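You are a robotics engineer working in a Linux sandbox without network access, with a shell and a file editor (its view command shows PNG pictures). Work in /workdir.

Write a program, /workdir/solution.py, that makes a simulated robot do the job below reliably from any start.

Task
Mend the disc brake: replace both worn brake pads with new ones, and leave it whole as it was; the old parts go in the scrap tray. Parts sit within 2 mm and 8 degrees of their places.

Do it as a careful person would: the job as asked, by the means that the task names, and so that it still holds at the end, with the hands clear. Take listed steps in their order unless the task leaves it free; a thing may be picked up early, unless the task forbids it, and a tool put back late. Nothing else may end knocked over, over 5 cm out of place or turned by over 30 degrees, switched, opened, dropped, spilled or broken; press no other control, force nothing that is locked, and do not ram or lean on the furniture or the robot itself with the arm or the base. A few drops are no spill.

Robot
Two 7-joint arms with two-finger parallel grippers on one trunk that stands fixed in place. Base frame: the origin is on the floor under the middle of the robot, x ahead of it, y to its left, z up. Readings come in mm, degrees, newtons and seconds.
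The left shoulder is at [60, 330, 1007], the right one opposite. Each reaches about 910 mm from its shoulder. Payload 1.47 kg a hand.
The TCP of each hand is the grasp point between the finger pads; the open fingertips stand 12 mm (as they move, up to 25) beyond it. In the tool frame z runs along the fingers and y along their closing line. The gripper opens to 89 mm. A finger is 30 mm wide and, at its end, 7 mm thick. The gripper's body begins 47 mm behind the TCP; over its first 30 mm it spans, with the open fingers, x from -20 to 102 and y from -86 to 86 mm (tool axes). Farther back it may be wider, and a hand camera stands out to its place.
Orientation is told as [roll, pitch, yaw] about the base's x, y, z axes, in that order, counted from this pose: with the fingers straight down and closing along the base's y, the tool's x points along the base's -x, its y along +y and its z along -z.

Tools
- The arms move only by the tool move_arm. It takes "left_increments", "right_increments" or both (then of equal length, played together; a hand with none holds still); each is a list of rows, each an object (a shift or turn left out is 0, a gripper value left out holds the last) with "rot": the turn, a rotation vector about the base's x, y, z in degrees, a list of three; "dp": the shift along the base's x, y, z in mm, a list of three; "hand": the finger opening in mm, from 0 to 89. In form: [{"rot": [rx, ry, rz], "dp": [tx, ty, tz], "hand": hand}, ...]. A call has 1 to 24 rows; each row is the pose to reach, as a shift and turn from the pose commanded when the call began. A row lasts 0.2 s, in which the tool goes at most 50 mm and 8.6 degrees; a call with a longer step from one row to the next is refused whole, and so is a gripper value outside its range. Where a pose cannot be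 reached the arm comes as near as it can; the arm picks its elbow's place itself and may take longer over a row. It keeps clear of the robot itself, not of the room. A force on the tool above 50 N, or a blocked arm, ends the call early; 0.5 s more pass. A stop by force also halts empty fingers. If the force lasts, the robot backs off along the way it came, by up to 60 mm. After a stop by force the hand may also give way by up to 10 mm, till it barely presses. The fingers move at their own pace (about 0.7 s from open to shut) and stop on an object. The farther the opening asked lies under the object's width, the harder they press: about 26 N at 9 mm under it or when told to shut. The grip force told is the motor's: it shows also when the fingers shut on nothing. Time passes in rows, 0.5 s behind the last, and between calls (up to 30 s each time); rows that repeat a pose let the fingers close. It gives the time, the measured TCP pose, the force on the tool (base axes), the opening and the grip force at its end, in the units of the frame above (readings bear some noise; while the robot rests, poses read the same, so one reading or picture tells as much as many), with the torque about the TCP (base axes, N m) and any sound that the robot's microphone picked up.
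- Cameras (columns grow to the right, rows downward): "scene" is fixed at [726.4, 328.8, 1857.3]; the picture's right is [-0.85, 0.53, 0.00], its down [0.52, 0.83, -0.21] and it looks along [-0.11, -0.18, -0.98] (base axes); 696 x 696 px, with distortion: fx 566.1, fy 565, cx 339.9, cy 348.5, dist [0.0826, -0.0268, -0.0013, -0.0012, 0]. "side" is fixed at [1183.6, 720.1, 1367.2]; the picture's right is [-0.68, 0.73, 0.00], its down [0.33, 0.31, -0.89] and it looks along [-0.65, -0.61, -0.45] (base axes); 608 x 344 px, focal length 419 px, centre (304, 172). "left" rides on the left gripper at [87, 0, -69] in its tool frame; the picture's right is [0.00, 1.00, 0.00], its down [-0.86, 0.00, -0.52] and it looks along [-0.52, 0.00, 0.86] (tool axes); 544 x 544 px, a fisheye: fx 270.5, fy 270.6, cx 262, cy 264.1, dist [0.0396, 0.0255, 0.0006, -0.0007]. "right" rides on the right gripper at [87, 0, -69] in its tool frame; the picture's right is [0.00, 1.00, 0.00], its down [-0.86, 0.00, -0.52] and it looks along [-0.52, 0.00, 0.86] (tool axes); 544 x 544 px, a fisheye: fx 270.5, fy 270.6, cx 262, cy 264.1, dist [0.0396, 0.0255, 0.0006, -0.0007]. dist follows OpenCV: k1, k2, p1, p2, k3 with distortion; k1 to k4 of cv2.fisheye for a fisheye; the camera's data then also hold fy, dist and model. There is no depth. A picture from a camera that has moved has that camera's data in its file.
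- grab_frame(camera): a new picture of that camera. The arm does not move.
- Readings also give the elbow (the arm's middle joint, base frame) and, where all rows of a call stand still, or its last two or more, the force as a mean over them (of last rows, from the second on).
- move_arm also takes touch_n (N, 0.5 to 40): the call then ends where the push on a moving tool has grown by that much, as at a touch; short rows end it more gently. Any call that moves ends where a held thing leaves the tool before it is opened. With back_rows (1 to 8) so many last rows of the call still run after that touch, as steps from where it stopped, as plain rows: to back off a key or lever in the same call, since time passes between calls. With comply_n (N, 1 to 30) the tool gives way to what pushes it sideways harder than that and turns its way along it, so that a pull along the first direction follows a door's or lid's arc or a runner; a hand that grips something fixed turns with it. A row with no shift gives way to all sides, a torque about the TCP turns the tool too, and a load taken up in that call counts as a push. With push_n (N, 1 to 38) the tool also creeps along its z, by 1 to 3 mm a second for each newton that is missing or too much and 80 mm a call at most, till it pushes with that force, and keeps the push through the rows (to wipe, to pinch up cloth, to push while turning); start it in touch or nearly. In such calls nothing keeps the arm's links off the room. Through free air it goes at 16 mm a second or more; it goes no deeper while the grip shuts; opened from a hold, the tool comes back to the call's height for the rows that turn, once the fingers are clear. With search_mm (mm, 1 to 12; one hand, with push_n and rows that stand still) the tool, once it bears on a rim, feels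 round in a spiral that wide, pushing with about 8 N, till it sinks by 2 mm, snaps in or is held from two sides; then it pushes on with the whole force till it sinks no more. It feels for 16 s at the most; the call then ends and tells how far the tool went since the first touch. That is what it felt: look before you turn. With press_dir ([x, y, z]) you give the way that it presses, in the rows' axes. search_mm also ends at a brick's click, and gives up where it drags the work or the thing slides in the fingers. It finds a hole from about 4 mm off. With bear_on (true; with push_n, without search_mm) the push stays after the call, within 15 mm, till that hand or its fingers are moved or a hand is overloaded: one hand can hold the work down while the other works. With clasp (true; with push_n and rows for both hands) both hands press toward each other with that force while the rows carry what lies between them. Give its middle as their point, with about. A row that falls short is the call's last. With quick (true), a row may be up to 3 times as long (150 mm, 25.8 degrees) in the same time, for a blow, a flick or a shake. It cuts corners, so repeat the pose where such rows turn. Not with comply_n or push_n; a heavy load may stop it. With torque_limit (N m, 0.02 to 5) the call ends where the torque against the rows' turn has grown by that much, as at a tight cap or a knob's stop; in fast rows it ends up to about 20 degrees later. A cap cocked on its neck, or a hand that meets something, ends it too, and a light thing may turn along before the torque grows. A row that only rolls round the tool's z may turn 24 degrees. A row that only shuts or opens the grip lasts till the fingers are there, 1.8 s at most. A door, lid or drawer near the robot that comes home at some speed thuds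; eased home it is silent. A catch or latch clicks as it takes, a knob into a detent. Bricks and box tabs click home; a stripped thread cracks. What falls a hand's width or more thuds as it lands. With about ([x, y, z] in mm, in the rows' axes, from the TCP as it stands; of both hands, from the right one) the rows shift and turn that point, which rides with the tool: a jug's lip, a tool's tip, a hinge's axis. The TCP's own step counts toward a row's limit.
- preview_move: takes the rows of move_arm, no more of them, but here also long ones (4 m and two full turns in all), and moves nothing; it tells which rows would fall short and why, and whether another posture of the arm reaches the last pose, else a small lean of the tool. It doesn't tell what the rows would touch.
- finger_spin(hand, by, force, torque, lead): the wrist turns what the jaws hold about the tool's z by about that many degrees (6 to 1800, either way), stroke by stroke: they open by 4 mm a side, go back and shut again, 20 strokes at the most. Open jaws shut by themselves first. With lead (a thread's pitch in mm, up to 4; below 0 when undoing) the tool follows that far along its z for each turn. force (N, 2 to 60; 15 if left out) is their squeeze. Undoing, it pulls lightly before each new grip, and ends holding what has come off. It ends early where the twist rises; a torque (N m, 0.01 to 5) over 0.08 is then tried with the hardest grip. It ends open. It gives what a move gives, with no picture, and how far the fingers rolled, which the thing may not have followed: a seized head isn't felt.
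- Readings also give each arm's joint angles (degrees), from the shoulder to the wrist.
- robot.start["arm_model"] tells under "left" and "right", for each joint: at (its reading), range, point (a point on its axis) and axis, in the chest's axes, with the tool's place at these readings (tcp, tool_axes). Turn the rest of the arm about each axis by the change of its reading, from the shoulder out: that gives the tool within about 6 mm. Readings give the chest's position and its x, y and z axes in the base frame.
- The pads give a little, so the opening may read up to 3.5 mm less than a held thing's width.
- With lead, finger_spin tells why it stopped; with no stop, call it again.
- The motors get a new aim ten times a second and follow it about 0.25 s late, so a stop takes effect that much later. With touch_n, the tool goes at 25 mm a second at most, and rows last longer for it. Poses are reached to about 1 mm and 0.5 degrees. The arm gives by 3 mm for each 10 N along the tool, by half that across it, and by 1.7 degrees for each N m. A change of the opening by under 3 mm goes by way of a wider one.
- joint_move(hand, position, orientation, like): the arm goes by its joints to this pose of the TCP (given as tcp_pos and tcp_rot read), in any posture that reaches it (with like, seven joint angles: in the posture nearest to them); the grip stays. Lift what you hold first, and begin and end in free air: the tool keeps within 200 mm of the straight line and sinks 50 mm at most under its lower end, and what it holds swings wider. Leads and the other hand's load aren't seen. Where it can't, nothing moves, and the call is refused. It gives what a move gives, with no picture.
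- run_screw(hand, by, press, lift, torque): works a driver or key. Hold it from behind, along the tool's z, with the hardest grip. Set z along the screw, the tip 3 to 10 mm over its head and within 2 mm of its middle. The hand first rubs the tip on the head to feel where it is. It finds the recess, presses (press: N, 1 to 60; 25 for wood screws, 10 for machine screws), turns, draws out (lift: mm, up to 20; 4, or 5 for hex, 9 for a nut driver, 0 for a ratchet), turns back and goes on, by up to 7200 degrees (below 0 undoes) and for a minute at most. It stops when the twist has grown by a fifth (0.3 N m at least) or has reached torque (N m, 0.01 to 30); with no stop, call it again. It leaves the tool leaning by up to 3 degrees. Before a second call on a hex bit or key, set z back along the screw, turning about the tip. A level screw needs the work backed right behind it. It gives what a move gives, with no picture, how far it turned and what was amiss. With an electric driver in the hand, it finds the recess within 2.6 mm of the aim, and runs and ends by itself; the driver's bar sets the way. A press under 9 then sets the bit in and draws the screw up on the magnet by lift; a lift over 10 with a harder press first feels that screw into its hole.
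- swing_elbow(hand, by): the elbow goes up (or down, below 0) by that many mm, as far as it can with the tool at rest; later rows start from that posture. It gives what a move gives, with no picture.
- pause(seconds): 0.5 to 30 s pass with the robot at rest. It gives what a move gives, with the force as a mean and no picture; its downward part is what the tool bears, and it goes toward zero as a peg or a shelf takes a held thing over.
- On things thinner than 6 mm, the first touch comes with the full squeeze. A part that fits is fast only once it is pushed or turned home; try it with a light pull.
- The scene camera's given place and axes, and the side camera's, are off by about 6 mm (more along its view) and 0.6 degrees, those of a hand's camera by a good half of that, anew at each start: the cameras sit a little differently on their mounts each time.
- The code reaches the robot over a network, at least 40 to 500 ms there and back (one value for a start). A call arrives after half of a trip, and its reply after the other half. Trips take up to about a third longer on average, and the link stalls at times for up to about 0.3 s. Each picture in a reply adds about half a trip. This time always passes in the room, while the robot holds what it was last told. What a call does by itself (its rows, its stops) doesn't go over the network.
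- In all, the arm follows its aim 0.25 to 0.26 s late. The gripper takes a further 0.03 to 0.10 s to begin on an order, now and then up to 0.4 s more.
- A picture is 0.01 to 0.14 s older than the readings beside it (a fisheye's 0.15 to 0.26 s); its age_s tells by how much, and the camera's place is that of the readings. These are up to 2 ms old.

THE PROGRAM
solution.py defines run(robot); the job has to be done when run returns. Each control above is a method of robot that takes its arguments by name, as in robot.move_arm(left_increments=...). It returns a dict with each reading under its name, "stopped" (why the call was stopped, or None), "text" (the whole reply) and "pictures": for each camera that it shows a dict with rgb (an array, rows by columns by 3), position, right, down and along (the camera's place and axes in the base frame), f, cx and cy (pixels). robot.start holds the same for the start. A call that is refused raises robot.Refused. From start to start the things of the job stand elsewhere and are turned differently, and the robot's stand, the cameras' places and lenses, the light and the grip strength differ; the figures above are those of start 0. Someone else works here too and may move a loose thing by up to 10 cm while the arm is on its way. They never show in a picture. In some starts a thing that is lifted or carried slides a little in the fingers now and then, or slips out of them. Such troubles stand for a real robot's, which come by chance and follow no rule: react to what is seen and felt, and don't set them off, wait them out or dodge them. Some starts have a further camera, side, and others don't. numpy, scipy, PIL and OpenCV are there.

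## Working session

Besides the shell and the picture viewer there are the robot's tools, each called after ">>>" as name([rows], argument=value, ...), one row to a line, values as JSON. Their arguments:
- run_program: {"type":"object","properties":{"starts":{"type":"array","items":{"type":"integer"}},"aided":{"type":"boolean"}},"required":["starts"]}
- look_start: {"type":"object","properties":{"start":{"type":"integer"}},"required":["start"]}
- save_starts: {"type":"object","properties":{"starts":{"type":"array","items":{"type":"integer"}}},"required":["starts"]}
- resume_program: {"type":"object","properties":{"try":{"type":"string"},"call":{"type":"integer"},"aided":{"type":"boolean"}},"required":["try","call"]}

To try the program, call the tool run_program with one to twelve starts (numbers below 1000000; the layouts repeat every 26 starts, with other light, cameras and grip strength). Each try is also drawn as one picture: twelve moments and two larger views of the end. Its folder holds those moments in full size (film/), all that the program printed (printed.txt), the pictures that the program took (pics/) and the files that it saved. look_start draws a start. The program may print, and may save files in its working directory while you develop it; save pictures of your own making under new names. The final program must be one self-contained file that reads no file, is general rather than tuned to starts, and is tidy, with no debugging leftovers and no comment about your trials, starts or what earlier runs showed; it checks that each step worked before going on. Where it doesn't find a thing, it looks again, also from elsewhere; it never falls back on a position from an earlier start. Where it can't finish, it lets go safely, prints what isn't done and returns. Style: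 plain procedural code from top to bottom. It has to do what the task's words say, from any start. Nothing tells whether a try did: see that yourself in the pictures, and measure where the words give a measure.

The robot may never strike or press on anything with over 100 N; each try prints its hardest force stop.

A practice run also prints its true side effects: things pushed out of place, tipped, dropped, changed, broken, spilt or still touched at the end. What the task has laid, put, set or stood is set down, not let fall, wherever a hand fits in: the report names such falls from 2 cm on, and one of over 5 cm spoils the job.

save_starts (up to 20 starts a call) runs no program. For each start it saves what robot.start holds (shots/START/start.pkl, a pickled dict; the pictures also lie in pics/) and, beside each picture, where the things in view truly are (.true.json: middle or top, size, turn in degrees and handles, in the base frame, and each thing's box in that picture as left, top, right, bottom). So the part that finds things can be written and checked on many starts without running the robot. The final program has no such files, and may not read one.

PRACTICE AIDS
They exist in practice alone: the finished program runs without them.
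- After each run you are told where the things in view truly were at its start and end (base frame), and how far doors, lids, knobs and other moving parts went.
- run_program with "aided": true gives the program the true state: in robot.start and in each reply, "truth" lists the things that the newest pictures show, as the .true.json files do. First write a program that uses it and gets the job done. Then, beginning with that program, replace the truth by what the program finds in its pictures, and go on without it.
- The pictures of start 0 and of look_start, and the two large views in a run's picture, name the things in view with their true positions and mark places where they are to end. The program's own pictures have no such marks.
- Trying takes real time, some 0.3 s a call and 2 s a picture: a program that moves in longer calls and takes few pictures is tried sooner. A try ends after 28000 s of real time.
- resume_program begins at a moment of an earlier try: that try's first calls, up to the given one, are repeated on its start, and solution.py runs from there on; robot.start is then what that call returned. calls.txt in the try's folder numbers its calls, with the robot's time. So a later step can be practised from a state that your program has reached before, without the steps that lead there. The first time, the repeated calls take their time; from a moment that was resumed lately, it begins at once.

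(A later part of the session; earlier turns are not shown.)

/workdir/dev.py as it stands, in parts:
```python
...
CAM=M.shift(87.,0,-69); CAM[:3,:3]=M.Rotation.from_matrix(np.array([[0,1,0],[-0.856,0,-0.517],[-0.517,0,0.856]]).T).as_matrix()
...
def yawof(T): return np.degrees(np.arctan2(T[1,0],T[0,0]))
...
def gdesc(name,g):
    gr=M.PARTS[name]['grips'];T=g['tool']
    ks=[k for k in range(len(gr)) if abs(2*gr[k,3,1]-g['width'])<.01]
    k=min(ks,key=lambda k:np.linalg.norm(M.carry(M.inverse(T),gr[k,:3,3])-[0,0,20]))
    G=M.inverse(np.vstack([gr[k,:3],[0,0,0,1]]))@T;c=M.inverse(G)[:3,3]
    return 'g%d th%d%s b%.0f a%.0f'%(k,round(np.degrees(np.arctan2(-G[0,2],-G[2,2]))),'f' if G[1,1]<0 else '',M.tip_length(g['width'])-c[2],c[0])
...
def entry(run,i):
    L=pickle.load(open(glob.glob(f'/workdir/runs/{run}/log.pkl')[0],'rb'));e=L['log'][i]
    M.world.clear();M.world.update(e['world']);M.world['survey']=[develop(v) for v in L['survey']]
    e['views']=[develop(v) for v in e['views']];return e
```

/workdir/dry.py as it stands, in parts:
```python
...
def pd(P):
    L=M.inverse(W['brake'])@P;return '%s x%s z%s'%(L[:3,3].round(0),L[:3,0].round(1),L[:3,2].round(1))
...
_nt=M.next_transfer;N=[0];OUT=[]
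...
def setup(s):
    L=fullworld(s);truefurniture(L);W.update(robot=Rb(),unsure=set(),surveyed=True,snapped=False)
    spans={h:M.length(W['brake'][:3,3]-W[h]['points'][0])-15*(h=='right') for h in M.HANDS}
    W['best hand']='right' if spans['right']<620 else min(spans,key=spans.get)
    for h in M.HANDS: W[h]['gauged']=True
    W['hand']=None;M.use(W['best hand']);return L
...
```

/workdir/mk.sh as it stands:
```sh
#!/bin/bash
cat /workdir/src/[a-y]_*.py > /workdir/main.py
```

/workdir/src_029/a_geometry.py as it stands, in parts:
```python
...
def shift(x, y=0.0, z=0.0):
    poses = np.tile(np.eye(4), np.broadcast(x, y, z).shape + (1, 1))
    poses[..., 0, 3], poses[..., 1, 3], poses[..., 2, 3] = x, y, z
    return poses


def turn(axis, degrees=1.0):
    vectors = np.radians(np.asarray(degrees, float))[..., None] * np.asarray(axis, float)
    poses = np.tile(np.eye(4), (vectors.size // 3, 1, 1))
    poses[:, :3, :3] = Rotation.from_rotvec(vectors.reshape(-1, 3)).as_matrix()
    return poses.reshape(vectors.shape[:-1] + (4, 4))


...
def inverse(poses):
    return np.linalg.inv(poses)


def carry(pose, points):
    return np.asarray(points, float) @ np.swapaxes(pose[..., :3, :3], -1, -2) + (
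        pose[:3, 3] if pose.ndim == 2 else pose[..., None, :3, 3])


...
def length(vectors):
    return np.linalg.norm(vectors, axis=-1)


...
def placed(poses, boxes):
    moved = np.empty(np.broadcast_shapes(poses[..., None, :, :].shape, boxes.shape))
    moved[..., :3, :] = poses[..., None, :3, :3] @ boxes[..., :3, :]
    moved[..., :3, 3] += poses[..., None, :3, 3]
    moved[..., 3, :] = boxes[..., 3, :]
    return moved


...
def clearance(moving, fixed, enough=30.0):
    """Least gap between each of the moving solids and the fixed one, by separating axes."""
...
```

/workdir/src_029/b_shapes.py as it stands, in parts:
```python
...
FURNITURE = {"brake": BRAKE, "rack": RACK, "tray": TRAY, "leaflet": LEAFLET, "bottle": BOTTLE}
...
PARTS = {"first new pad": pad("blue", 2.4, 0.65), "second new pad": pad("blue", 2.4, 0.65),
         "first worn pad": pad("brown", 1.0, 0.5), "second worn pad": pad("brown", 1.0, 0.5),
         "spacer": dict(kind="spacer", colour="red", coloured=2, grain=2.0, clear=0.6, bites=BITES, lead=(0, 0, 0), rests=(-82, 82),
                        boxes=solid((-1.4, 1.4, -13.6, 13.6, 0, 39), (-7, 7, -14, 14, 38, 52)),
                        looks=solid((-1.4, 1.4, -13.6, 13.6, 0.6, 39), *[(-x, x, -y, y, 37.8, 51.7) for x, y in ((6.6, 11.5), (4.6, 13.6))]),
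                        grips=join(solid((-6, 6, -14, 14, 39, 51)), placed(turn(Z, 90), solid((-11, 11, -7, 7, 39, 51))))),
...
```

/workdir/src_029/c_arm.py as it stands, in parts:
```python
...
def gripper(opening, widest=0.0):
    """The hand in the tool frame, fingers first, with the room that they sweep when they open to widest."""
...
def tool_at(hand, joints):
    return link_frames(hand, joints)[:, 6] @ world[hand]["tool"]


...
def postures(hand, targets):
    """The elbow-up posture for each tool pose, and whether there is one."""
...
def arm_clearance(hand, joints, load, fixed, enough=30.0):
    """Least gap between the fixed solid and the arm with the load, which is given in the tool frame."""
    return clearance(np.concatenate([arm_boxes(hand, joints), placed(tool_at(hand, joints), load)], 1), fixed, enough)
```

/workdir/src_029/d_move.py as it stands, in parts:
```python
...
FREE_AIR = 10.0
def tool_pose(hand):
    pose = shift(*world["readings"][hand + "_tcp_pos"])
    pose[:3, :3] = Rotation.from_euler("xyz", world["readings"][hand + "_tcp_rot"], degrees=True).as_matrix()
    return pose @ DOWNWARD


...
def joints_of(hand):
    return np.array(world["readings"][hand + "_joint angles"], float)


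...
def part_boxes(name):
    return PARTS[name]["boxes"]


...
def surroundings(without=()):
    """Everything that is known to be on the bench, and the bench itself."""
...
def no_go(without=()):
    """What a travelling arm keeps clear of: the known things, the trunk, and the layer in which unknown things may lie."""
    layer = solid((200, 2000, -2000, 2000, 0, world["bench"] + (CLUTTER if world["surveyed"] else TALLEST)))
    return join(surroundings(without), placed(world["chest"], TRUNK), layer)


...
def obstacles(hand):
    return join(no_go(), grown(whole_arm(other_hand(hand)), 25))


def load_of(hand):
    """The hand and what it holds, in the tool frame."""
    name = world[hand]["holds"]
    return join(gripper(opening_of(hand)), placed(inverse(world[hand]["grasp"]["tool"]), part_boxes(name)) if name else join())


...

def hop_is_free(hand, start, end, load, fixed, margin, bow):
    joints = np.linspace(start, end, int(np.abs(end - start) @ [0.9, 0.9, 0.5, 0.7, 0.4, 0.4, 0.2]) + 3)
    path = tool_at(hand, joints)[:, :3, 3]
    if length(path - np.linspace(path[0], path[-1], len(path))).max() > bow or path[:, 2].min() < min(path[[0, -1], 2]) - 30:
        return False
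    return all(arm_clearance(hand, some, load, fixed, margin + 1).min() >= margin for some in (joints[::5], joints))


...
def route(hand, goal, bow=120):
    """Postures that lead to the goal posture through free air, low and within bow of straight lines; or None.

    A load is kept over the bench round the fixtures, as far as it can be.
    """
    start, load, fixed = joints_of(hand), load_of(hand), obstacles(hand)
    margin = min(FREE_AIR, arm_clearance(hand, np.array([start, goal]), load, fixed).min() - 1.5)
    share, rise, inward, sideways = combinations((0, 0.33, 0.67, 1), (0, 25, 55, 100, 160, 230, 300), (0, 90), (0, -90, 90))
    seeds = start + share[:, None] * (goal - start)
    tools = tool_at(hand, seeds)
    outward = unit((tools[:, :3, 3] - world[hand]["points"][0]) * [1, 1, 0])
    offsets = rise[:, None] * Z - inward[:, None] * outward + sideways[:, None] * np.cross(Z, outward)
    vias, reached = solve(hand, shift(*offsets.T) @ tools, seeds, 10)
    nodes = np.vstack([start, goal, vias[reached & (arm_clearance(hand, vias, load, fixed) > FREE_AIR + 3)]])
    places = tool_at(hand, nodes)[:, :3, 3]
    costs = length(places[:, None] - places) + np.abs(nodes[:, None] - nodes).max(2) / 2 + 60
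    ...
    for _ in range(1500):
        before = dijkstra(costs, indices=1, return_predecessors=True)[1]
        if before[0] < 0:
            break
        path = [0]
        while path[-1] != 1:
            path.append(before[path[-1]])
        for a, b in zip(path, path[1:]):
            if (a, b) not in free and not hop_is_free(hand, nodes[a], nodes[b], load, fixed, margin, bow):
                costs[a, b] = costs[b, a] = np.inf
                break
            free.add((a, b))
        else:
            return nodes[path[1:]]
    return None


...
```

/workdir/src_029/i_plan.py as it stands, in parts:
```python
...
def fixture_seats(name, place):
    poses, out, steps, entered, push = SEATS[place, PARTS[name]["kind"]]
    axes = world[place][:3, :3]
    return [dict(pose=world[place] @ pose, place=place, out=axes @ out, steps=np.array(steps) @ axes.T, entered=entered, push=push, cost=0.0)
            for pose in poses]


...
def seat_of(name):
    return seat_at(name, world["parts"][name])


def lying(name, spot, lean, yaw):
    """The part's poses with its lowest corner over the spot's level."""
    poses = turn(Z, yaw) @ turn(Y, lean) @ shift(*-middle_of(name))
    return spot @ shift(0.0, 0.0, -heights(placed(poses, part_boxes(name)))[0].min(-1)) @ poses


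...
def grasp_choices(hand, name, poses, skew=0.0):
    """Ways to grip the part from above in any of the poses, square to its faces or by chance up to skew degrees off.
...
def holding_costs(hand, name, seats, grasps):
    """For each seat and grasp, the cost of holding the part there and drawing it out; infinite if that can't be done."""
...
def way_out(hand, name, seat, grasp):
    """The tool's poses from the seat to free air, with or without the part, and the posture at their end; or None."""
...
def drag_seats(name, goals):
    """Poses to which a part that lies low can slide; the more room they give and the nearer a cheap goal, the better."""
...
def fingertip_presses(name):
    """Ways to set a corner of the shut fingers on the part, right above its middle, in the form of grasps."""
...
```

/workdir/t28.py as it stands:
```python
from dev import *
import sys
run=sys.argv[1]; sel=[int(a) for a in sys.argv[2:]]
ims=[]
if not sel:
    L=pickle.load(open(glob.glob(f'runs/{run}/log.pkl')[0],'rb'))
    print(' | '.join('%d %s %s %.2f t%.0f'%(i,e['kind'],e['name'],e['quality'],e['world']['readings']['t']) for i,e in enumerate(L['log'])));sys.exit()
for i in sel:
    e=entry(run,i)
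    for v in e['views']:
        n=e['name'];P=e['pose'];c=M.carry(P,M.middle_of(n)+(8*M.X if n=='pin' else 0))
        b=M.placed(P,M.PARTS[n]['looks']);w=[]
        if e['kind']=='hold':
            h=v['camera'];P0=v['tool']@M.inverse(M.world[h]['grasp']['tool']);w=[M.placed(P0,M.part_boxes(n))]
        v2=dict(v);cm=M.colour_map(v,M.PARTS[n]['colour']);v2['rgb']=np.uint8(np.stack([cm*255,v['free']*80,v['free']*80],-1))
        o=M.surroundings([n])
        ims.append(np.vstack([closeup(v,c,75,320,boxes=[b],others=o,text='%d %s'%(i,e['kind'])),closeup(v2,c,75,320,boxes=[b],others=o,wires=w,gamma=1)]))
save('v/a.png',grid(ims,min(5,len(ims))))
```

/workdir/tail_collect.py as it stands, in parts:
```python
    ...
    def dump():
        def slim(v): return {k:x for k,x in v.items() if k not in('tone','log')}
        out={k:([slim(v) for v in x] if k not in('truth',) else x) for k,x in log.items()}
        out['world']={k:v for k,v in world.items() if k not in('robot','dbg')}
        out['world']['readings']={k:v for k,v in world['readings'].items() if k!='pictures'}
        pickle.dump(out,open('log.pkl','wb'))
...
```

```bash
cd /workdir; export OMP_NUM_THREADS=1; ./mk.sh; sed -n 180,208p runs/029_start112/calls.txt | tr '\n' ';'; echo; cat runs/029_start112/pics/238_left.json; ls runs/029_start112; cat > t56.py <<'E'
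from dev import *
import json
W=M.world
L=pickle.load(open('runs/029_start112/log.pkl','rb'))
i=[k for k,e in enumerate(L['log']) if abs(e['world']['readings']['t']-453.6)<.5][0]
e=entry('029_start112',i)
B=M.inverse(W['brake'])
print('goal',M.joints_of('left'),M.tool_pose('left')[:3,3],M.carry(B,M.tool_pose('left')[:3,3]))
print('right',M.joints_of('right'),M.tool_pose('right')[:3,3])
for n in ('brake','tray','leaflet','bottle'): print(n,None if W[n] is None else (W[n][:3,3],yawof(W[n])))
c=json.load(open('runs/029_start112/pics/238_left.json'))
g=M.shift(*c['position']); g[:3,:3]=M.Rotation.from_matrix(np.stack([c['right'],c['down'],c['along']],1)).as_matrix()
T=g@M.inverse(CAM);j0=M.postures('left',T[None])[0][0];print('start',j0,T[:3,3])
j1=M.joints_of('left');J=np.linspace(j0,j1,21)
load=M.gripper(41)
for j in J:
    d={n:M.arm_clearance('left',j[None],load,M.placed(W[n],M.FURNITURE[n]),200)[0].round() for n in M.FURNITURE if W.get(n) is not None}
    print(j.round(),M.tool_at('left',j[None])[0,:3,3].round(),d)
print(M.route('left',j1))
E
python3 t56.py
```

```text
180 399.3 s grab_frame;181 402.8 s joint_move;182 404.1 s pause;183 404.5 s grab_frame;184 409.6 s joint_move;185 411.6 s joint_move;186 415.0 s joint_move;187 416.8 s joint_move;188 418.1 s pause;189 418.5 s grab_frame;190 420.6 s joint_move;191 422.4 s joint_move;192 423.8 s pause;193 424.2 s grab_frame;194 428.3 s joint_move;195 429.7 s pause;196 430.0 s grab_frame;197 433.2 s joint_move;198 434.5 s pause;199 434.8 s grab_frame;200 437.5 s joint_move;201 438.9 s pause;202 439.2 s grab_frame;203 442.6 s move_arm;204 444.6 s joint_move;205 446.4 s pause;206 448.4 s move_arm;207 452.2 s joint_move;208 453.6 s pause;
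{"position": [512.1, -281.8, 1037.1], "right": [-0.984, 0.178, -0.001], "down": [0.1744, 0.9658, 0.192], "along": [0.0351, 0.1887, -0.9814], "f": 270.5, "cx": 262.0, "cy": 264.1, "fy": 270.6, "dist": [0.0396, 0.0255, 0.0006, -0.0007], "model": "fisheye", "age_s": 0.195}calls.txt
film
film.png
log.pkl
pics
printed.txt
solution.py
goal [ 69.5  39.7  -0.5  83.5 -58.3  61.4 111. ] [ 438.3 -231.5  896.2] [-111.89  -41.66   76.02]
right [ -22.   -36.    -1.8  110.4   -1.2  105.7 -143.8] [ 290.3 -439.8 1194.7]
brake (array([ 550.24, -189.99,  820.18]), np.float64(-0.07655286824174537))
tray (array([ 636.11, -143.28,  820.19]), np.float64(86.1825904729))
leaflet (array([433.01, 153.  , 820.  ]), np.float64(-84.60000000000001))
bottle (array([ 759.14, -332.96,  820.  ]), np.float64(0.0))
start [ 45.52  45.45   0.    59.53  18.08  64.23 -61.1 ] [ 522.52 -224.69  942.44]
[ 46.  45.   0.  60.  18.  64. -61.] [ 523. -225.  942.] {'brake': np.float64(7.0), 'rack': np.float64(89.0), 'tray': np.float64(65.0), 'leaflet': np.float64(31.0), 'bottle': np.float64(109.0)}
[ 47.  45.  -0.  61.  14.  64. -52.] [ 516. -222.  933.] {'brake': np.float64(-2.0), 'rack': np.float64(79.0), 'tray': np.float64(56.0), 'leaflet': np.float64(37.0), 'bottle': np.float64(108.0)}
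[ 48.  45.  -0.  62.  10.  64. -44.] [ 511. -219.  925.] {'brake': np.float64(-8.0), 'rack': np.float64(69.0), 'tray': np.float64(67.0), 'leaflet': np.float64(43.0), 'bottle': np.float64(112.0)}
[ 49.  45.  -0.  63.   7.  64. -35.] [ 506. -217.  917.] {'brake': np.float64(-7.0), 'rack': np.float64(62.0), 'tray': np.float64(70.0), 'leaflet': np.float64(53.0), 'bottle': np.float64(128.0)}
[ 50.  44.  -0.  64.   3.  64. -27.] [ 501. -214.  910.] {'brake': np.float64(-7.0), 'rack': np.float64(57.0), 'tray': np.float64(65.0), 'leaflet': np.float64(64.0), 'bottle': np.float64(135.0)}
[ 52.  44.  -0.  66.  -1.  64. -18.] [ 496. -211.  904.] {'brake': np.float64(-4.0), 'rack': np.float64(56.0), 'tray': np.float64(62.0), 'leaflet': np.float64(74.0), 'bottle': np.float64(133.0)}
[53. 44. -0. 67. -5. 63. -9.] [ 492. -209.  899.] {'brake': np.float64(-1.0), 'rack': np.float64(49.0), 'tray': np.float64(62.0), 'leaflet': np.float64(81.0), 'bottle': np.float64(122.0)}
[54. 43. -0. 68. -9. 63. -1.] [ 488. -207.  895.] {'brake': np.float64(3.0), 'rack': np.float64(44.0), 'tray': np.float64(65.0), 'leaflet': np.float64(88.0), 'bottle': np.float64(110.0)}
[ 55.  43.  -0.  69. -12.  63.   8.] [ 485. -206.  891.] {'brake': np.float64(7.0), 'rack': np.float64(41.0), 'tray': np.float64(70.0), 'leaflet': np.float64(86.0), 'bottle': np.float64(113.0)}
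[ 56.  43.  -0.  70. -16.  63.  16.] [ 482. -204.  889.] {'brake': np.float64(11.0), 'rack': np.float64(41.0), 'tray': np.float64(74.0), 'leaflet': np.float64(90.0), 'bottle': np.float64(118.0)}
[ 58.  43.  -0.  72. -20.  63.  25.] [ 478. -204.  887.] {'brake': np.float64(16.0), 'rack': np.float64(42.0), 'tray': np.float64(79.0), 'leaflet': np.float64(91.0), 'bottle': np.float64(129.0)}
[ 59.  42.  -0.  73. -24.  63.  34.] [ 475. -204.  885.] {'brake': np.float64(21.0), 'rack': np.float64(43.0), 'tray': np.float64(84.0), 'leaflet': np.float64(88.0), 'bottle': np.float64(141.0)}
[ 60.  42.  -0.  74. -28.  63.  42.] [ 472. -204.  885.] {'brake': np.float64(25.0), 'rack': np.float64(45.0), 'tray': np.float64(88.0), 'leaflet': np.float64(85.0), 'bottle': np.float64(151.0)}
[ 61.  42.  -0.  75. -32.  62.  51.] [ 469. -205.  885.] {'brake': np.float64(29.0), 'rack': np.float64(48.0), 'tray': np.float64(93.0), 'leaflet': np.float64(92.0), 'bottle': np.float64(161.0)}
[ 62.  41.  -0.  76. -35.  62.  59.] [ 466. -207.  885.] {'brake': np.float64(34.0), 'rack': np.float64(50.0), 'tray': np.float64(100.0), 'leaflet': np.float64(99.0), 'bottle': np.float64(169.0)}
[ 64.  41.  -0.  78. -39.  62.  68.] [ 462. -209.  886.] {'brake': np.float64(39.0), 'rack': np.float64(47.0), 'tray': np.float64(108.0), 'leaflet': np.float64(106.0), 'bottle': np.float64(176.0)}
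[ 65.  41.  -0.  79. -43.  62.  77.] [ 458. -212.  887.] {'brake': np.float64(45.0), 'rack': np.float64(41.0), 'tray': np.float64(109.0), 'leaflet': np.float64(110.0), 'bottle': np.float64(182.0)}
[ 66.  41.  -0.  80. -47.  62.  85.] [ 454. -216.  889.] {'brake': np.float64(50.0), 'rack': np.float64(35.0), 'tray': np.float64(113.0), 'leaflet': np.float64(114.0), 'bottle': np.float64(189.0)}
[ 67.  40.  -0.  81. -51.  62.  94.] [ 450. -220.  892.] {'brake': np.float64(54.0), 'rack': np.float64(35.0), 'tray': np.float64(119.0), 'leaflet': np.float64(119.0), 'bottle': np.float64(200.0)}
[ 68.  40.  -0.  82. -54.  62. 102.] [ 445. -226.  894.] {'brake': np.float64(59.0), 'rack': np.float64(38.0), 'tray': np.float64(124.0), 'leaflet': np.float64(120.0), 'bottle': np.float64(200.0)}
[ 70.  40.  -0.  84. -58.  61. 111.] [ 439. -231.  897.] {'brake': np.float64(65.0), 'rack': np.float64(38.0), 'tray': np.float64(131.0), 'leaflet': np.float64(114.0), 'bottle': np.float64(200.0)}
[[ 69.5  39.7  -0.5  83.5 -58.3  61.4 111. ]]
```

View /workdir/runs/029_start112/film.png

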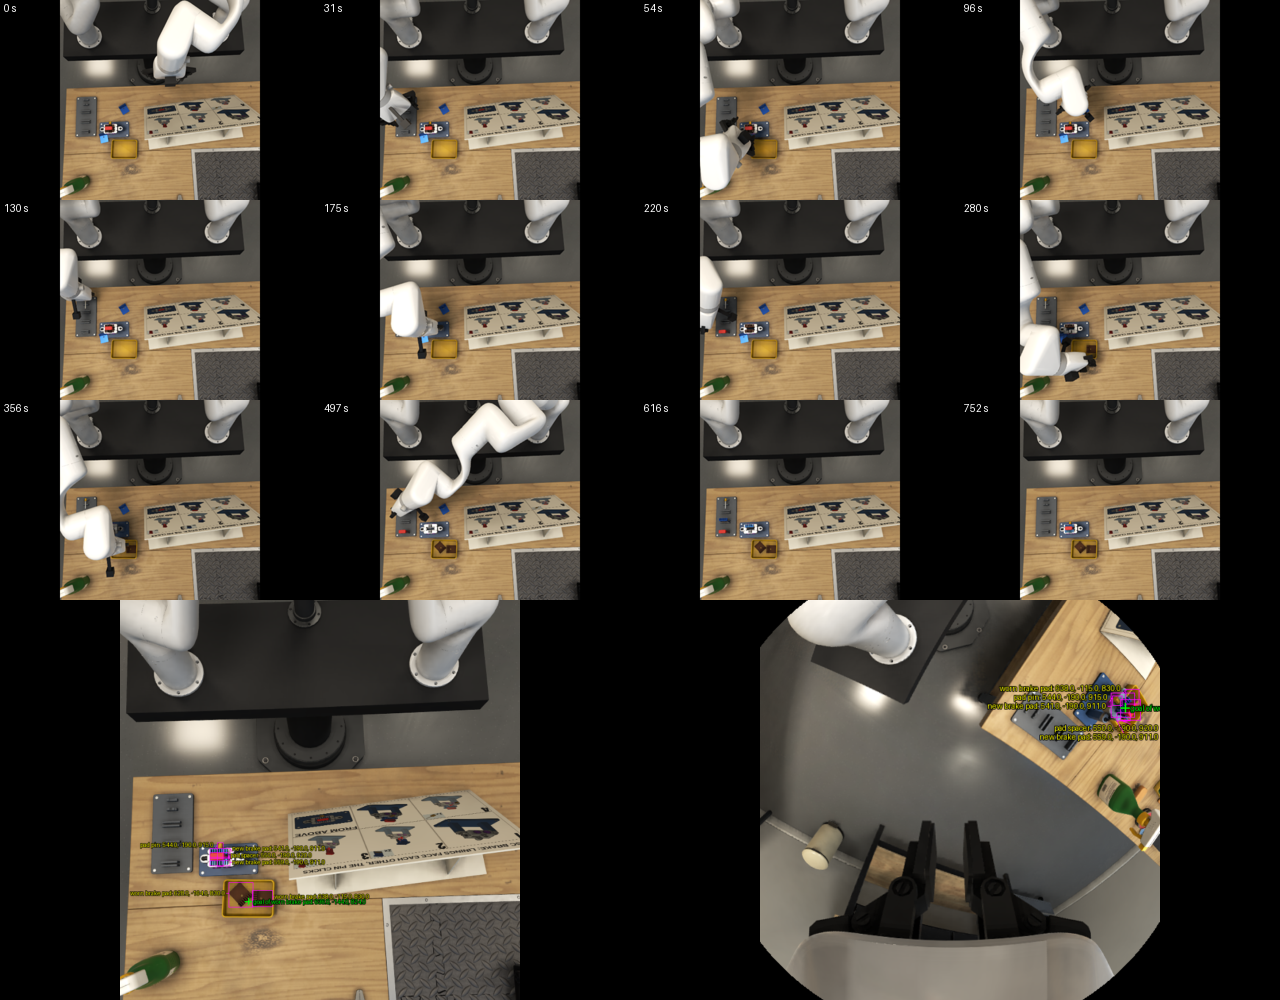

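```bash
cd /workdir; export OMP_NUM_THREADS=1; cat >> t56.py <<'E'
print('-----')
R=W['readings'];R['left_joint angles']=list(j0);R['left_tcp_pos']=T[:3,3]
fx=M.obstacles('left')
for op in (89,41):
    load=M.gripper(op)
    print(op,[(k,M.arm_clearance('left',j0[None],load,fx[k:k+1])[0].round(1)) for k in range(len(fx)) if M.arm_clearance('left',j0[None],load,fx[k:k+1])[0]<25],len(fx))
print(M.route('left',j1))
for n,P in W['parts'].items(): print(n,M.carry(B,P[:3,3]))
E
python3 t56.py | sed -n '/-----/,$p'; cat runs/029_start112/pics/235_left.json; echo; cat src/f_find.py | sed -n '/def calibrate/,$p'
```

```text
-----
89 [(10, np.float64(18.5)), (13, np.float64(18.5))] 88
41 [(10, np.float64(9.1)), (11, np.float64(8.9)), (13, np.float64(7.4)), (14, np.float64(24.8)), (15, np.float64(23.2))] 88
[[ 69.5  39.7  -0.5  83.5 -58.3  61.4 111. ]]
first worn pad [88.84 96.26  4.57]
second worn pad [61.54 12.12  4.7 ]
spacer [   5.06 -124.26    8.11]
pin [-132.86 -125.28   22.11]
first new pad [-65.91 -33.46   3.92]
second new pad [-73.36  54.35   3.92]
{"position": [439.9, -215.4, 1019.8], "right": [-0.6937, 0.6029, -0.3941], "down": [0.5983, 0.787, 0.1508], "along": [0.4011, -0.1312, -0.9067], "f": 270.5, "cx": 262.0, "cy": 264.1, "fy": 270.6, "dist": [0.0396, 0.0255, 0.0006, -0.0007], "model": "fisheye", "age_s": 0.198}
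def calibrate(hand, views):
    """Fit the camera's mount and, unless they are known, the places of brake and rack to the eight bolts. True if they agree."""
    def fixtures(values):
        brake = world["brake"] @ shift(*values[6:9]) @ turn(Z, values[9])
        return brake, brake @ inverse(world["brake"]) @ world["rack"] @ shift(*values[10:12]) @ turn(Z, values[12])

    def bolts(values):
        return np.concatenate([carry(pose, BOLTS[name]) for name, pose in zip(BOLTS, fixtures(values))])

    values, stiffness = np.zeros(13), np.repeat([0.03, 0.3, 0.01, 0.5, 0.01, 0.6, 1.2], [3, 3, 2, 1, 1, 2, 1])
    stiffness[6:] += 10 * world[other_hand(hand)]["gauged"]
    for reach in (12, 6, 2):
        points, found = bolts(values), []
        standing_there = join(*map(placed, fixtures(values), (BRAKE, RACK)))
        for view in views:
            shown = ~hidden(points, eye_pose(view)[:3, 3], join(view["robot"], standing_there))
            found += [(view, k, find_bolt(view, points[k], reach)) for k in np.nonzero(shown)[0]]
        found = [entry for entry in found if entry[2] is not None]

        def misses(trial):
            heads = bolts(trial)
            return np.concatenate([project(view, heads[k], trial[:6]) - pixel for view, k, pixel in found] + [stiffness * trial])

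        result = least_squares(misses, values, loss="soft_l1" if reach > 6 else "cauchy", f_scale=reach / 5)
        values = result.x
        world[hand]["mount"] = values[:6]
    met = np.array([k for _, k, _ in found], int)[length(result.fun[:-13].reshape(-1, 2)) < 0.9]
    world['dbg']=(found,result.fun)
    print("CAL", len(found), len(met), np.median(np.abs(result.fun[:-13])).round(3), values.round(2))
    if min((met < 4).sum(), (met >= 4).sum()) < 8 or len(set(met)) < 6:
        world[hand]["mount"] = np.zeros(6)
        return False
    world["brake"], world["rack"] = fixtures(values)
    world["bench"] = world["brake"][2, 3]
    return True
```

```bash
cd /workdir; export OMP_NUM_THREADS=1; cat >> t56.py <<'E'
print('=====')
load=M.load_of('left')
print([(k,M.arm_clearance('left',j1[None],load,fx[k:k+1])[0].round(1),fx[k,:3,3].round()) for k in range(len(fx)) if M.arm_clearance('left',j1[None],load,fx[k:k+1])[0]<25],len(fx),len(M.no_go()))
print(M.arm_clearance('left',J,load,fx))
E
python3 t56.py | sed -n '/=====/,$p'
```

```text
=====
[(66, np.float64(19.2), array([1100.,    0.,  426.])), (67, np.float64(-10.7), array([  -0., -306., 1141.]))] 88 67
[  7.31  -2.27  -7.99  -7.11  -6.29  -4.02  -0.35   3.45   7.43   5.17   2.01  -0.31  -1.73  -2.23  -1.79  -0.39   1.94   5.16   9.23   9.43 -10.73]
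```

```bash
cd /workdir; export OMP_NUM_THREADS=1; python3 - <<'E'
def sub(p,a,b):
    s=open(p).read();assert s.count(a)==1,(p,a,s.count(a));open(p,'w').write(s.replace(a,b))
sub('src/d_move.py','def hop_is_free(hand, start, end, load, fixed, margin, bow):','def hop_is_free(hand, start, end, load, fences, bow):')
sub('src/d_move.py','''    return all(arm_clearance(hand, some, load, fixed, margin + 1).min() >= margin for some in (joints[::5], joints))
''','''    return all(arm_clearance(hand, some, load, fixed, FREE_AIR + 1).min() >= margin
               for some in (joints[::5], joints) for fixed, margin in fences)
''')
sub('src/d_move.py','''    margin = min(FREE_AIR, arm_clearance(hand, np.array([start, goal]), load, fixed).min() - 1.5)
''','''    gaps = np.array([arm_clearance(hand, np.array([start, goal]), load, box[None]).min() for box in fixed]) - 1.5
    fences = [(fixed[gaps >= FREE_AIR], FREE_AIR)] + [(box[None], gap) for box, gap in zip(fixed, gaps) if gap < FREE_AIR]
''')
sub('src/d_move.py','nodes[b], load, fixed, margin, bow)','nodes[b], load, fences, bow)')
sub('src/d_move.py','''    A load is kept over the bench round the fixtures, as far as it can be.
''','''    What is close at the start or the goal may come no closer. A load is kept over the bench round the fixtures, as far as it can be.
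''')
E
./mk.sh; python3 t56.py | sed -n '/-----/,/=====/p' | head -8;  python3 t28.py 029_start105 22
```

```text
-----
89 [(10, np.float64(18.5)), (13, np.float64(18.5))] 88
41 [(10, np.float64(9.1)), (11, np.float64(8.9)), (13, np.float64(7.4)), (14, np.float64(24.8)), (15, np.float64(23.2))] 88
[[ 60.9   45.63   0.51  54.74  -7.86  74.82   2.47]
 [ 69.5   39.7   -0.5   83.5  -58.3   61.4  111.  ]]
first worn pad [88.84 96.26  4.57]
second worn pad [61.54 12.12  4.7 ]
spacer [   5.06 -124.26    8.11]
```

View /workdir/v/a.png

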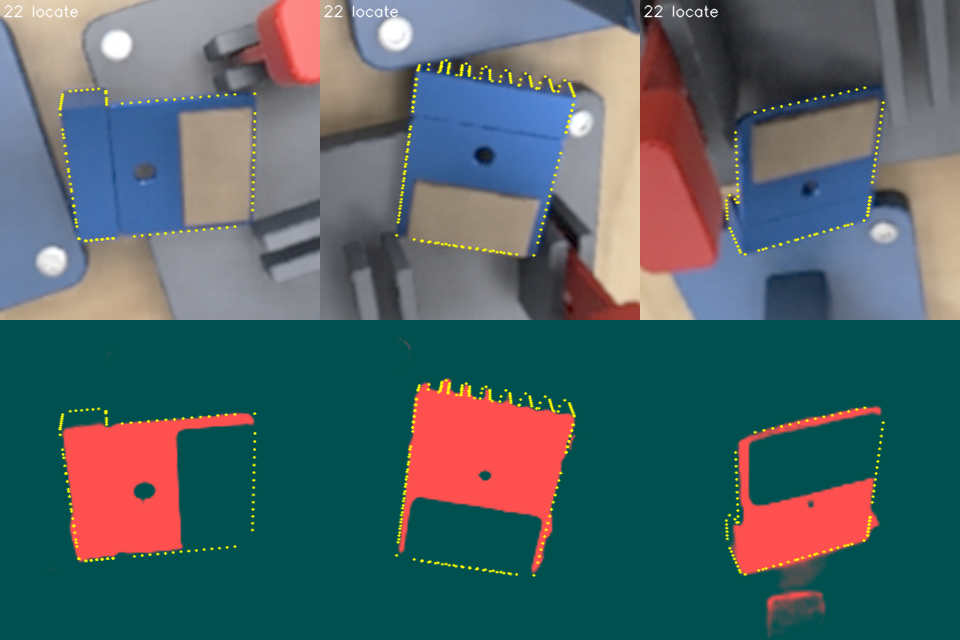

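```bash
cd /workdir; export OMP_NUM_THREADS=1; cat > t57.py <<'E'
from dev import *
import time
W=M.world
e=entry('029_start105',22);n=e['name'];W['parts'][n]=P=e['pose'];W['unsure'].discard(n)
fixed=M.surroundings([n]);print('own gap',M.clearance(M.placed(P[None],M.part_boxes(n)),fixed))
for h in M.HANDS:
  for skew in (0,10,25):
    g=M.grasp_choices(h,n,P[None],skew)
    gaps=M.clearance(M.placed(P[None].repeat(len(g),0),g['room']),fixed,5)
    c=M.holding_costs(h,n,[M.seat_of(n)],g)[0]
    o=np.argsort(-gaps)[:6]
    print(h,skew,len(g),'free',(gaps>.3).sum(),'finite',np.isfinite(c).sum(),[(gdesc(n,g[k]),gaps[k].round(1)) for k in o])
    ok=[k for k in np.nonzero(np.isfinite(c))[0][:40]]
    print('   way_out',sum(M.way_out(h,n,M.seat_of(n),g[k]) is not None for k in ok),len(ok))
print(len(M.drag_seats(n,[])))
for h in M.HANDS:
    g=M.fingertip_presses(n);print(len(g),np.isfinite(M.holding_costs(h,n,[M.seat_of(n)],g)[0]).sum())
E
python3 t57.py
```

```text
own gap [-0.24]
left 0 3780 free 0 finite 0 [('g5 th-90 b1 a-4', np.float64(-2.7)), ('g6 th-90 b1 a7', np.float64(-2.7)), ('g6 th-75 b-2 a4', np.float64(-2.7)), ('g5 th-75 b1 a-7', np.float64(-2.7)), ('g0 th-90 b-4 a-3', np.float64(-2.9)), ('g5 th-105 b1 a10', np.float64(-2.9))]
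   way_out 0 0
left 10 14772 free 2 finite 0 [('g7 th-115f b4 a-10', np.float64(1.0)), ('g7 th-113f b2 a-10', np.float64(0.7)), ('g7 th-126f b4 a-10', np.float64(0.1)), ('g7 th-102f b2 a-4', np.float64(-0.4)), ('g7 th-115f b6 a-10', np.float64(-0.5)), ('g7 th-106f b2 a-10', np.float64(-1.0))]
   way_out 0 0
left 25 9548 free 0 finite 0 [('g0 th-96 b2 a-3', np.float64(0.0)), ('g7 th-86f b1 a4', np.float64(-1.0)), ('g0 th-86 b4 a-3', np.float64(-1.0)), ('g0 th-100 b1 a-2', np.float64(-1.1)), ('g5 th-86 b8 a4', np.float64(-1.3)), ('g7 th-111f b2 a-10', np.float64(-1.3))]
   way_out 0 0
right 0 3780 free 0 finite 0 [('g5 th-90 b1 a-4', np.float64(-2.7)), ('g6 th-90 b1 a7', np.float64(-2.7)), ('g6 th-75 b-2 a4', np.float64(-2.7)), ('g5 th-75 b1 a-7', np.float64(-2.7)), ('g0 th-90 b-4 a-3', np.float64(-2.9)), ('g5 th-105 b1 a10', np.float64(-2.9))]
   way_out 0 0
right 10 14878 free 0 finite 0 [('g7 th-117f b4 a-10', np.float64(-0.7)), ('g7 th-124f b8 a-10', np.float64(-0.7)), ('g0 th-101 b-3 a-2', np.float64(-0.8)), ('g7 th-122f b6 a-10', np.float64(-0.9)), ('g7 th-104f b2 a-7', np.float64(-0.9)), ('g0 th-95 b-5 a-2', np.float64(-1.1))]
   way_out 0 0
right 25 9499 free 0 finite 0 [('g0 th-89 b-1 a-3', np.float64(-0.6)), ('g0 th-98 b2 a-5', np.float64(-1.0)), ('g5 th-87 b6 a-4', np.float64(-1.3)), ('g7 th-75 b2 a-7', np.float64(-1.4)), ('g7 th-104 b1 a7', np.float64(-1.5)), ('g5 th-100 b6 a7', np.float64(-1.8))]
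   way_out 0 0
0
270 57
270 55
```

```bash
cd /workdir; export OMP_NUM_THREADS=1; cat > t58.py <<'E'
# make a set of settled drop poses
from dry import *
rng=np.random.default_rng(int(sys.argv[1]))
COM={'pad':[2.5,0,25],'spacer':[0,0,38],'pin':[0,0,0]}
def state(s,name):
    setup(s);P=W['parts']
    for n in ('pin','spacer'): P[n]=M.fixture_seats(n,'rack')[0]['pose']
    P['first worn pad']=M.lying('first worn pad',W['tray']@M.shift(26,0,4.),72,0)
    if name!='second worn pad':
        P['second worn pad']=M.lying('first worn pad',W['tray']@M.shift(-26,0,4.),72,180)
        P['first new pad']=M.fixture_seats('first new pad','brake')[0]['pose']
    if name in('pin','spacer'): P['second new pad']=M.fixture_seats('first new pad','brake')[1]['pose']
    if name=='pin': P['spacer']=M.fixture_seats('spacer','brake')[0]['pose']
def settle(name,u,v):
    fixed=M.surroundings([name]);c=M.shift(*-np.array(COM[M.PARTS[name]['kind']],float));B=M.part_boxes(name)
    F=W['brake']@M.shift(u,v,170);F[:3,:3]=M.Rotation.random(random_state=rng.integers(1e9)).as_matrix()
    drop=M.shift(0,0,-np.arange(0,170,1.))@F;g=M.clearance(M.placed(drop@c,B),fixed,2);F=drop[max(np.argmax(g<0)-1,0)]
    for it in range(260):
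        sc=[1.5,0.6,0.25][it%3];d=rng.normal(size=(120,6))*[1,1,1,3,3,3]*sc
        T=M.shift(*(F[:3,3]+d[:,:3]).T)@M.turn(d[:,3:])@M.shift(*-F[:3,3])@F
        ok=M.clearance(M.placed(T@c,B),fixed,1)>-0.02
        z=np.where(ok,T[:,2,3]+0.25*M.length(d[:,:2]),1e9)
        if z.min()<F[2,3]: F=T[z.argmin()]
    return F@c
if __name__=='__main__':
    out=[];t0=time.time()
    while time.time()-t0<float(sys.argv[2]):
        s=int(rng.integers(26));name=['pin','spacer','second new pad','second new pad','second new pad','second worn pad'][rng.integers(6)]
        state(s,name);P=settle(name,rng.uniform(-140,60),rng.uniform(-150,90))
        out.append((s,name,P))
    pickle.dump(out,open('drops%s.pkl'%sys.argv[1],'wb'));print(len(out))
E
cat > t59.py <<'E'
# first-step feasibility on the drop set
import sys
a,b=int(sys.argv[1]),sys.argv[2:];sys.argv=sys.argv[:1]+['0']
from t58 import *
D=pickle.load(open('drops1.pkl','rb'))+pickle.load(open('drops2.pkl','rb'))
M.attempt=lambda f,*x:True
sel=[int(x) for x in b] if b else range(a,len(D),2)
for i in sel:
    s,name,P=D[i];state(s,name);W['parts'][name]=P;t=time.time();OUT.clear();N[0]=0
    try:
        r=_nt(name,'tray' if 'worn' in name else 'brake',0);g=r[1]['grasp']
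        k='DRAG' if not g['width'] else 'square' if min(abs(g['opening']-g['width']-7),1)<.01 else 'skew%.0f'%(3*(g['opening']-g['width']-7))
    except M.Trouble: k='FAIL'
    print(i,s,name,pd(P),k,'%.0fs'%(time.time()-t),flush=True)
E
(python3 t58.py 1 150 &); python3 t58.py 2 150; sleep 8; (nohup python3 t59.py 0 > o0 2>&1 &); (nohup python3 t59.py 1 > o1 2>&1 &); sleep 380; cat o0 o1 | awk '{print $(NF-1)}' | sort | uniq -c
```

```text
401
407
      2       ^^^
      2 call
      2 else
      2 in
      2 mean:
```

```bash
cd /workdir; export OMP_NUM_THREADS=1; cat o0; sed -i 's/^from t58 import \*/from t58 import *\nimport dry;_nt=dry._nt/' t59.py; (nohup python3 t59.py 0 > o0 2>&1 &); (nohup python3 t59.py 1 > o1 2>&1 &); sleep 30; cat o0 o1
```

```text
Traceback (most recent call last):
  File "/workdir/t59.py", line 11, in <module>
    r=_nt(name,'tray' if 'worn' in name else 'brake',0);g=r[1]['grasp']
      ^^^
NameError: name '_nt' is not defined. Did you mean: 'nt'?
0 12 second new pad [  42. -144.    2.] x[ 0.1  0.3 -1. ] z[0.3 0.9 0.3] square 8s
2 11 pin [-90. -84.  13.] x[-1.   0.1 -0. ] z[0.  0.7 0.7] DRAG 9s
1 24 second worn pad [ -58. -101.   15.] x[-0.4 -0.   0.9] z[ 0.1 -1.  -0. ] square 3s
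3 5 pin [-109.   55.   15.] x[-0.2  0.8  0.6] z[-0.9 -0.4  0.3] DRAG 4s
5 13 second new pad [46.  2.  8.] x[ 0.3 -0.1  0.9] z[-0.1 -1.  -0.1] square 10s
7 3 pin [-73.  15.   5.] x[-0.  1. -0.] z[0. 0. 1.] skew10 3s
9 10 second new pad [ -66. -119.   18.] x[ 0.5 -0.1  0.8] z[ 0.3  1.  -0. ] square 9s
```

```bash
cd /workdir; export OMP_NUM_THREADS=1; pkill -f t59.py; sed -i "s/^    s,name,P=D\[i\];state/    s,name,P=D[i]\n    if name=='pin': P=P@M.turn(M.X,np.degrees(np.arctan2(-P[2,1],P[2,2])))\n    state/" t59.py; (nohup python3 t59.py 0 > o0 2>&1 &); (nohup python3 t59.py 1 > o1 2>&1 &); sleep 570; cat o0 o1 | awk '{print $(NF-1)}' | sort | uniq -c
```

```text
     35 DRAG
     21 FAIL
      6 skew10
      2 skew18
      1 skew25
     93 square
```

```bash
cd /workdir; sleep 560; cat o0 o1 | awk '{print $(NF-1)}' | sort | uniq -c; grep -h FAIL o0 o1
```

```text
     65 DRAG
     41 FAIL
     14 skew10
      5 skew18
      2 skew25
    163 square
4 24 second new pad [-42.  10.  42.] x[-1.  -0.2  0. ] z[-0. -0. -1.] FAIL 16s
18 23 second new pad [  16. -100.   50.] x[0.3 1.  0. ] z[ 0.  0. -1.] FAIL 19s
24 15 second new pad [-107.   64.   42.] x[ 0.4 -0.9 -0. ] z[-0. -0. -1.] FAIL 17s
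30 8 second new pad [ 26. -95.  50.] x[-0.2 -1.   0. ] z[-0.  0. -1.] FAIL 18s
46 19 second new pad [-80.  35.  17.] x[-1.  -0.3  0. ] z[-0.3  1.  -0. ] FAIL 17s
86 5 pin [-110.    5.    9.] x[ 0.7  0.7 -0. ] z[0. 0. 1.] FAIL 4s
98 8 pin [ 23. -31.  20.] x[-0. -0.  1.] z[1.  0.3 0. ] FAIL 4s
106 17 second new pad [ -12. -138.   50.] x[-0.9  0.5  0. ] z[-0.  0. -1.] FAIL 18s
124 12 pin [42. 43.  8.] x[-0.8 -0.6  0.2] z[0.2 0.2 1. ] FAIL 4s
134 12 pin [33. 18. 13.] x[ 0.6  0.8 -0.3] z[0.2 0.2 1. ] FAIL 3s
140 8 spacer [ -54. -175.   16.] x[-0.5  0.  -0.8] z[-0.2  1.   0.1] FAIL 7s
164 7 second worn pad [-33. -33.  50.] x[0.9 0.4 0. ] z[ 0.  0. -1.] FAIL 25s
194 1 second new pad [ -16. -135.   50.] x[0.9 0.3 0. ] z[ 0.  0. -1.] FAIL 19s
200 2 second worn pad [ 14. -69.  50.] x[0.6 0.8 0. ] z[ 0.   0.1 -1. ] FAIL 21s
202 11 second new pad [44. 40.  9.] x[ 0.4 -0.1  0.9] z[-0.1 -1.  -0.1] FAIL 19s
214 18 second worn pad [-71.  20.  42.] x[-0.6  0.8 -0. ] z[-0. -0. -1.] FAIL 34s
240 12 spacer [-40. -69.   9.] x[ 0.  -0.6 -0.8] z[-1.  -0.2  0.1] FAIL 7s
250 4 second new pad [-70.  75.  17.] x[0.9 0.5 0. ] z[ 0.5 -0.9  0. ] FAIL 15s
254 19 second worn pad [-3. 61. 25.] x[-0.1 -1.   0. ] z[ 1.  -0.1 -0. ] FAIL 17s
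288 4 second new pad [-97.   0.  17.] x[ 0.7 -0.7  0.1] z[ 0.7  0.7 -0. ] FAIL 17s
11 11 second new pad [74. 90.  2.] x[-0.2 -0.2 -1. ] z[-0.7 -0.7  0.3] FAIL 16s
45 24 pin [18. 42. 20.] x[-0. -0.  1.] z[0.4 0.9 0. ] FAIL 3s
73 0 second new pad [14. 46. 26.] x[-0.9 -0.1  0.3] z[0.3 0.1 1. ] FAIL 19s
85 0 second new pad [-138.   77.   42.] x[-0.9  0.3 -0. ] z[ 0. -0. -1.] FAIL 18s
93 23 second new pad [49. 32. 21.] x[1. 0. 0.] z[-0.  1.  0.] FAIL 17s
95 8 second new pad [-55.  72.  17.] x[0.7 0.7 0.2] z[-0.7  0.7 -0. ] FAIL 17s
111 5 second new pad [-145.   38.   18.] x[ 0.  -0.1 -1. ] z[ 0.8  0.6 -0. ] FAIL 16s
145 19 spacer [66. 55.  6.] x[-0. -0. -1.] z[-0.2 -1.   0. ] FAIL 9s
151 21 second new pad [-61. -19.   3.] x[-0.2  0.   1. ] z[0.9 0.3 0.2] FAIL 22s
153 15 second worn pad [-135.  -20.   17.] x[0.9 0.4 0. ] z[ 0.4 -0.9 -0. ] FAIL 29s
165 5 spacer [  8. 106.   5.] x[ 0. -0. -1.] z[ 0.8 -0.6  0. ] FAIL 7s
203 19 second worn pad [27. 98. 17.] x[ 0.9  0.4 -0. ] z[ 0.4 -0.9  0. ] FAIL 18s
205 19 second new pad [-135.   47.   17.] x[-0.3  1.   0. ] z[1.  0.3 0. ] FAIL 16s
209 1 second new pad [-107.   57.   42.] x[-0.3  1.   0. ] z[-0.  0. -1.] FAIL 18s
215 4 second worn pad [-29.  33.  50.] x[-0.3  0.9  0. ] z[ 0.  0. -1.] FAIL 24s
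235 25 second new pad [-16.  29. 130.] x[-0.7 -0.7  0. ] z[-0. -0. -1.] FAIL 20s
239 6 pin [42. 35.  8.] x[-0.6  0.8  0.2] z[ 0.1 -0.2  1. ] FAIL 6s
241 25 second new pad [   5. -155.   50.] x[-0.1  1.   0. ] z[ 0.  0. -1.] FAIL 22s
257 11 pin [11. 58. 20.] x[-0. -0.  1.] z[0.3 1.  0. ] FAIL 3s
261 13 spacer [40. -9. 60.] x[ 1.  -0.2 -0.1] z[-0.1  0.  -1. ] FAIL 9s
277 11 second new pad [-42. -13.  16.] x[ 1.  -0.1  0. ] z[0.1 1.  0.2] FAIL 17s
```

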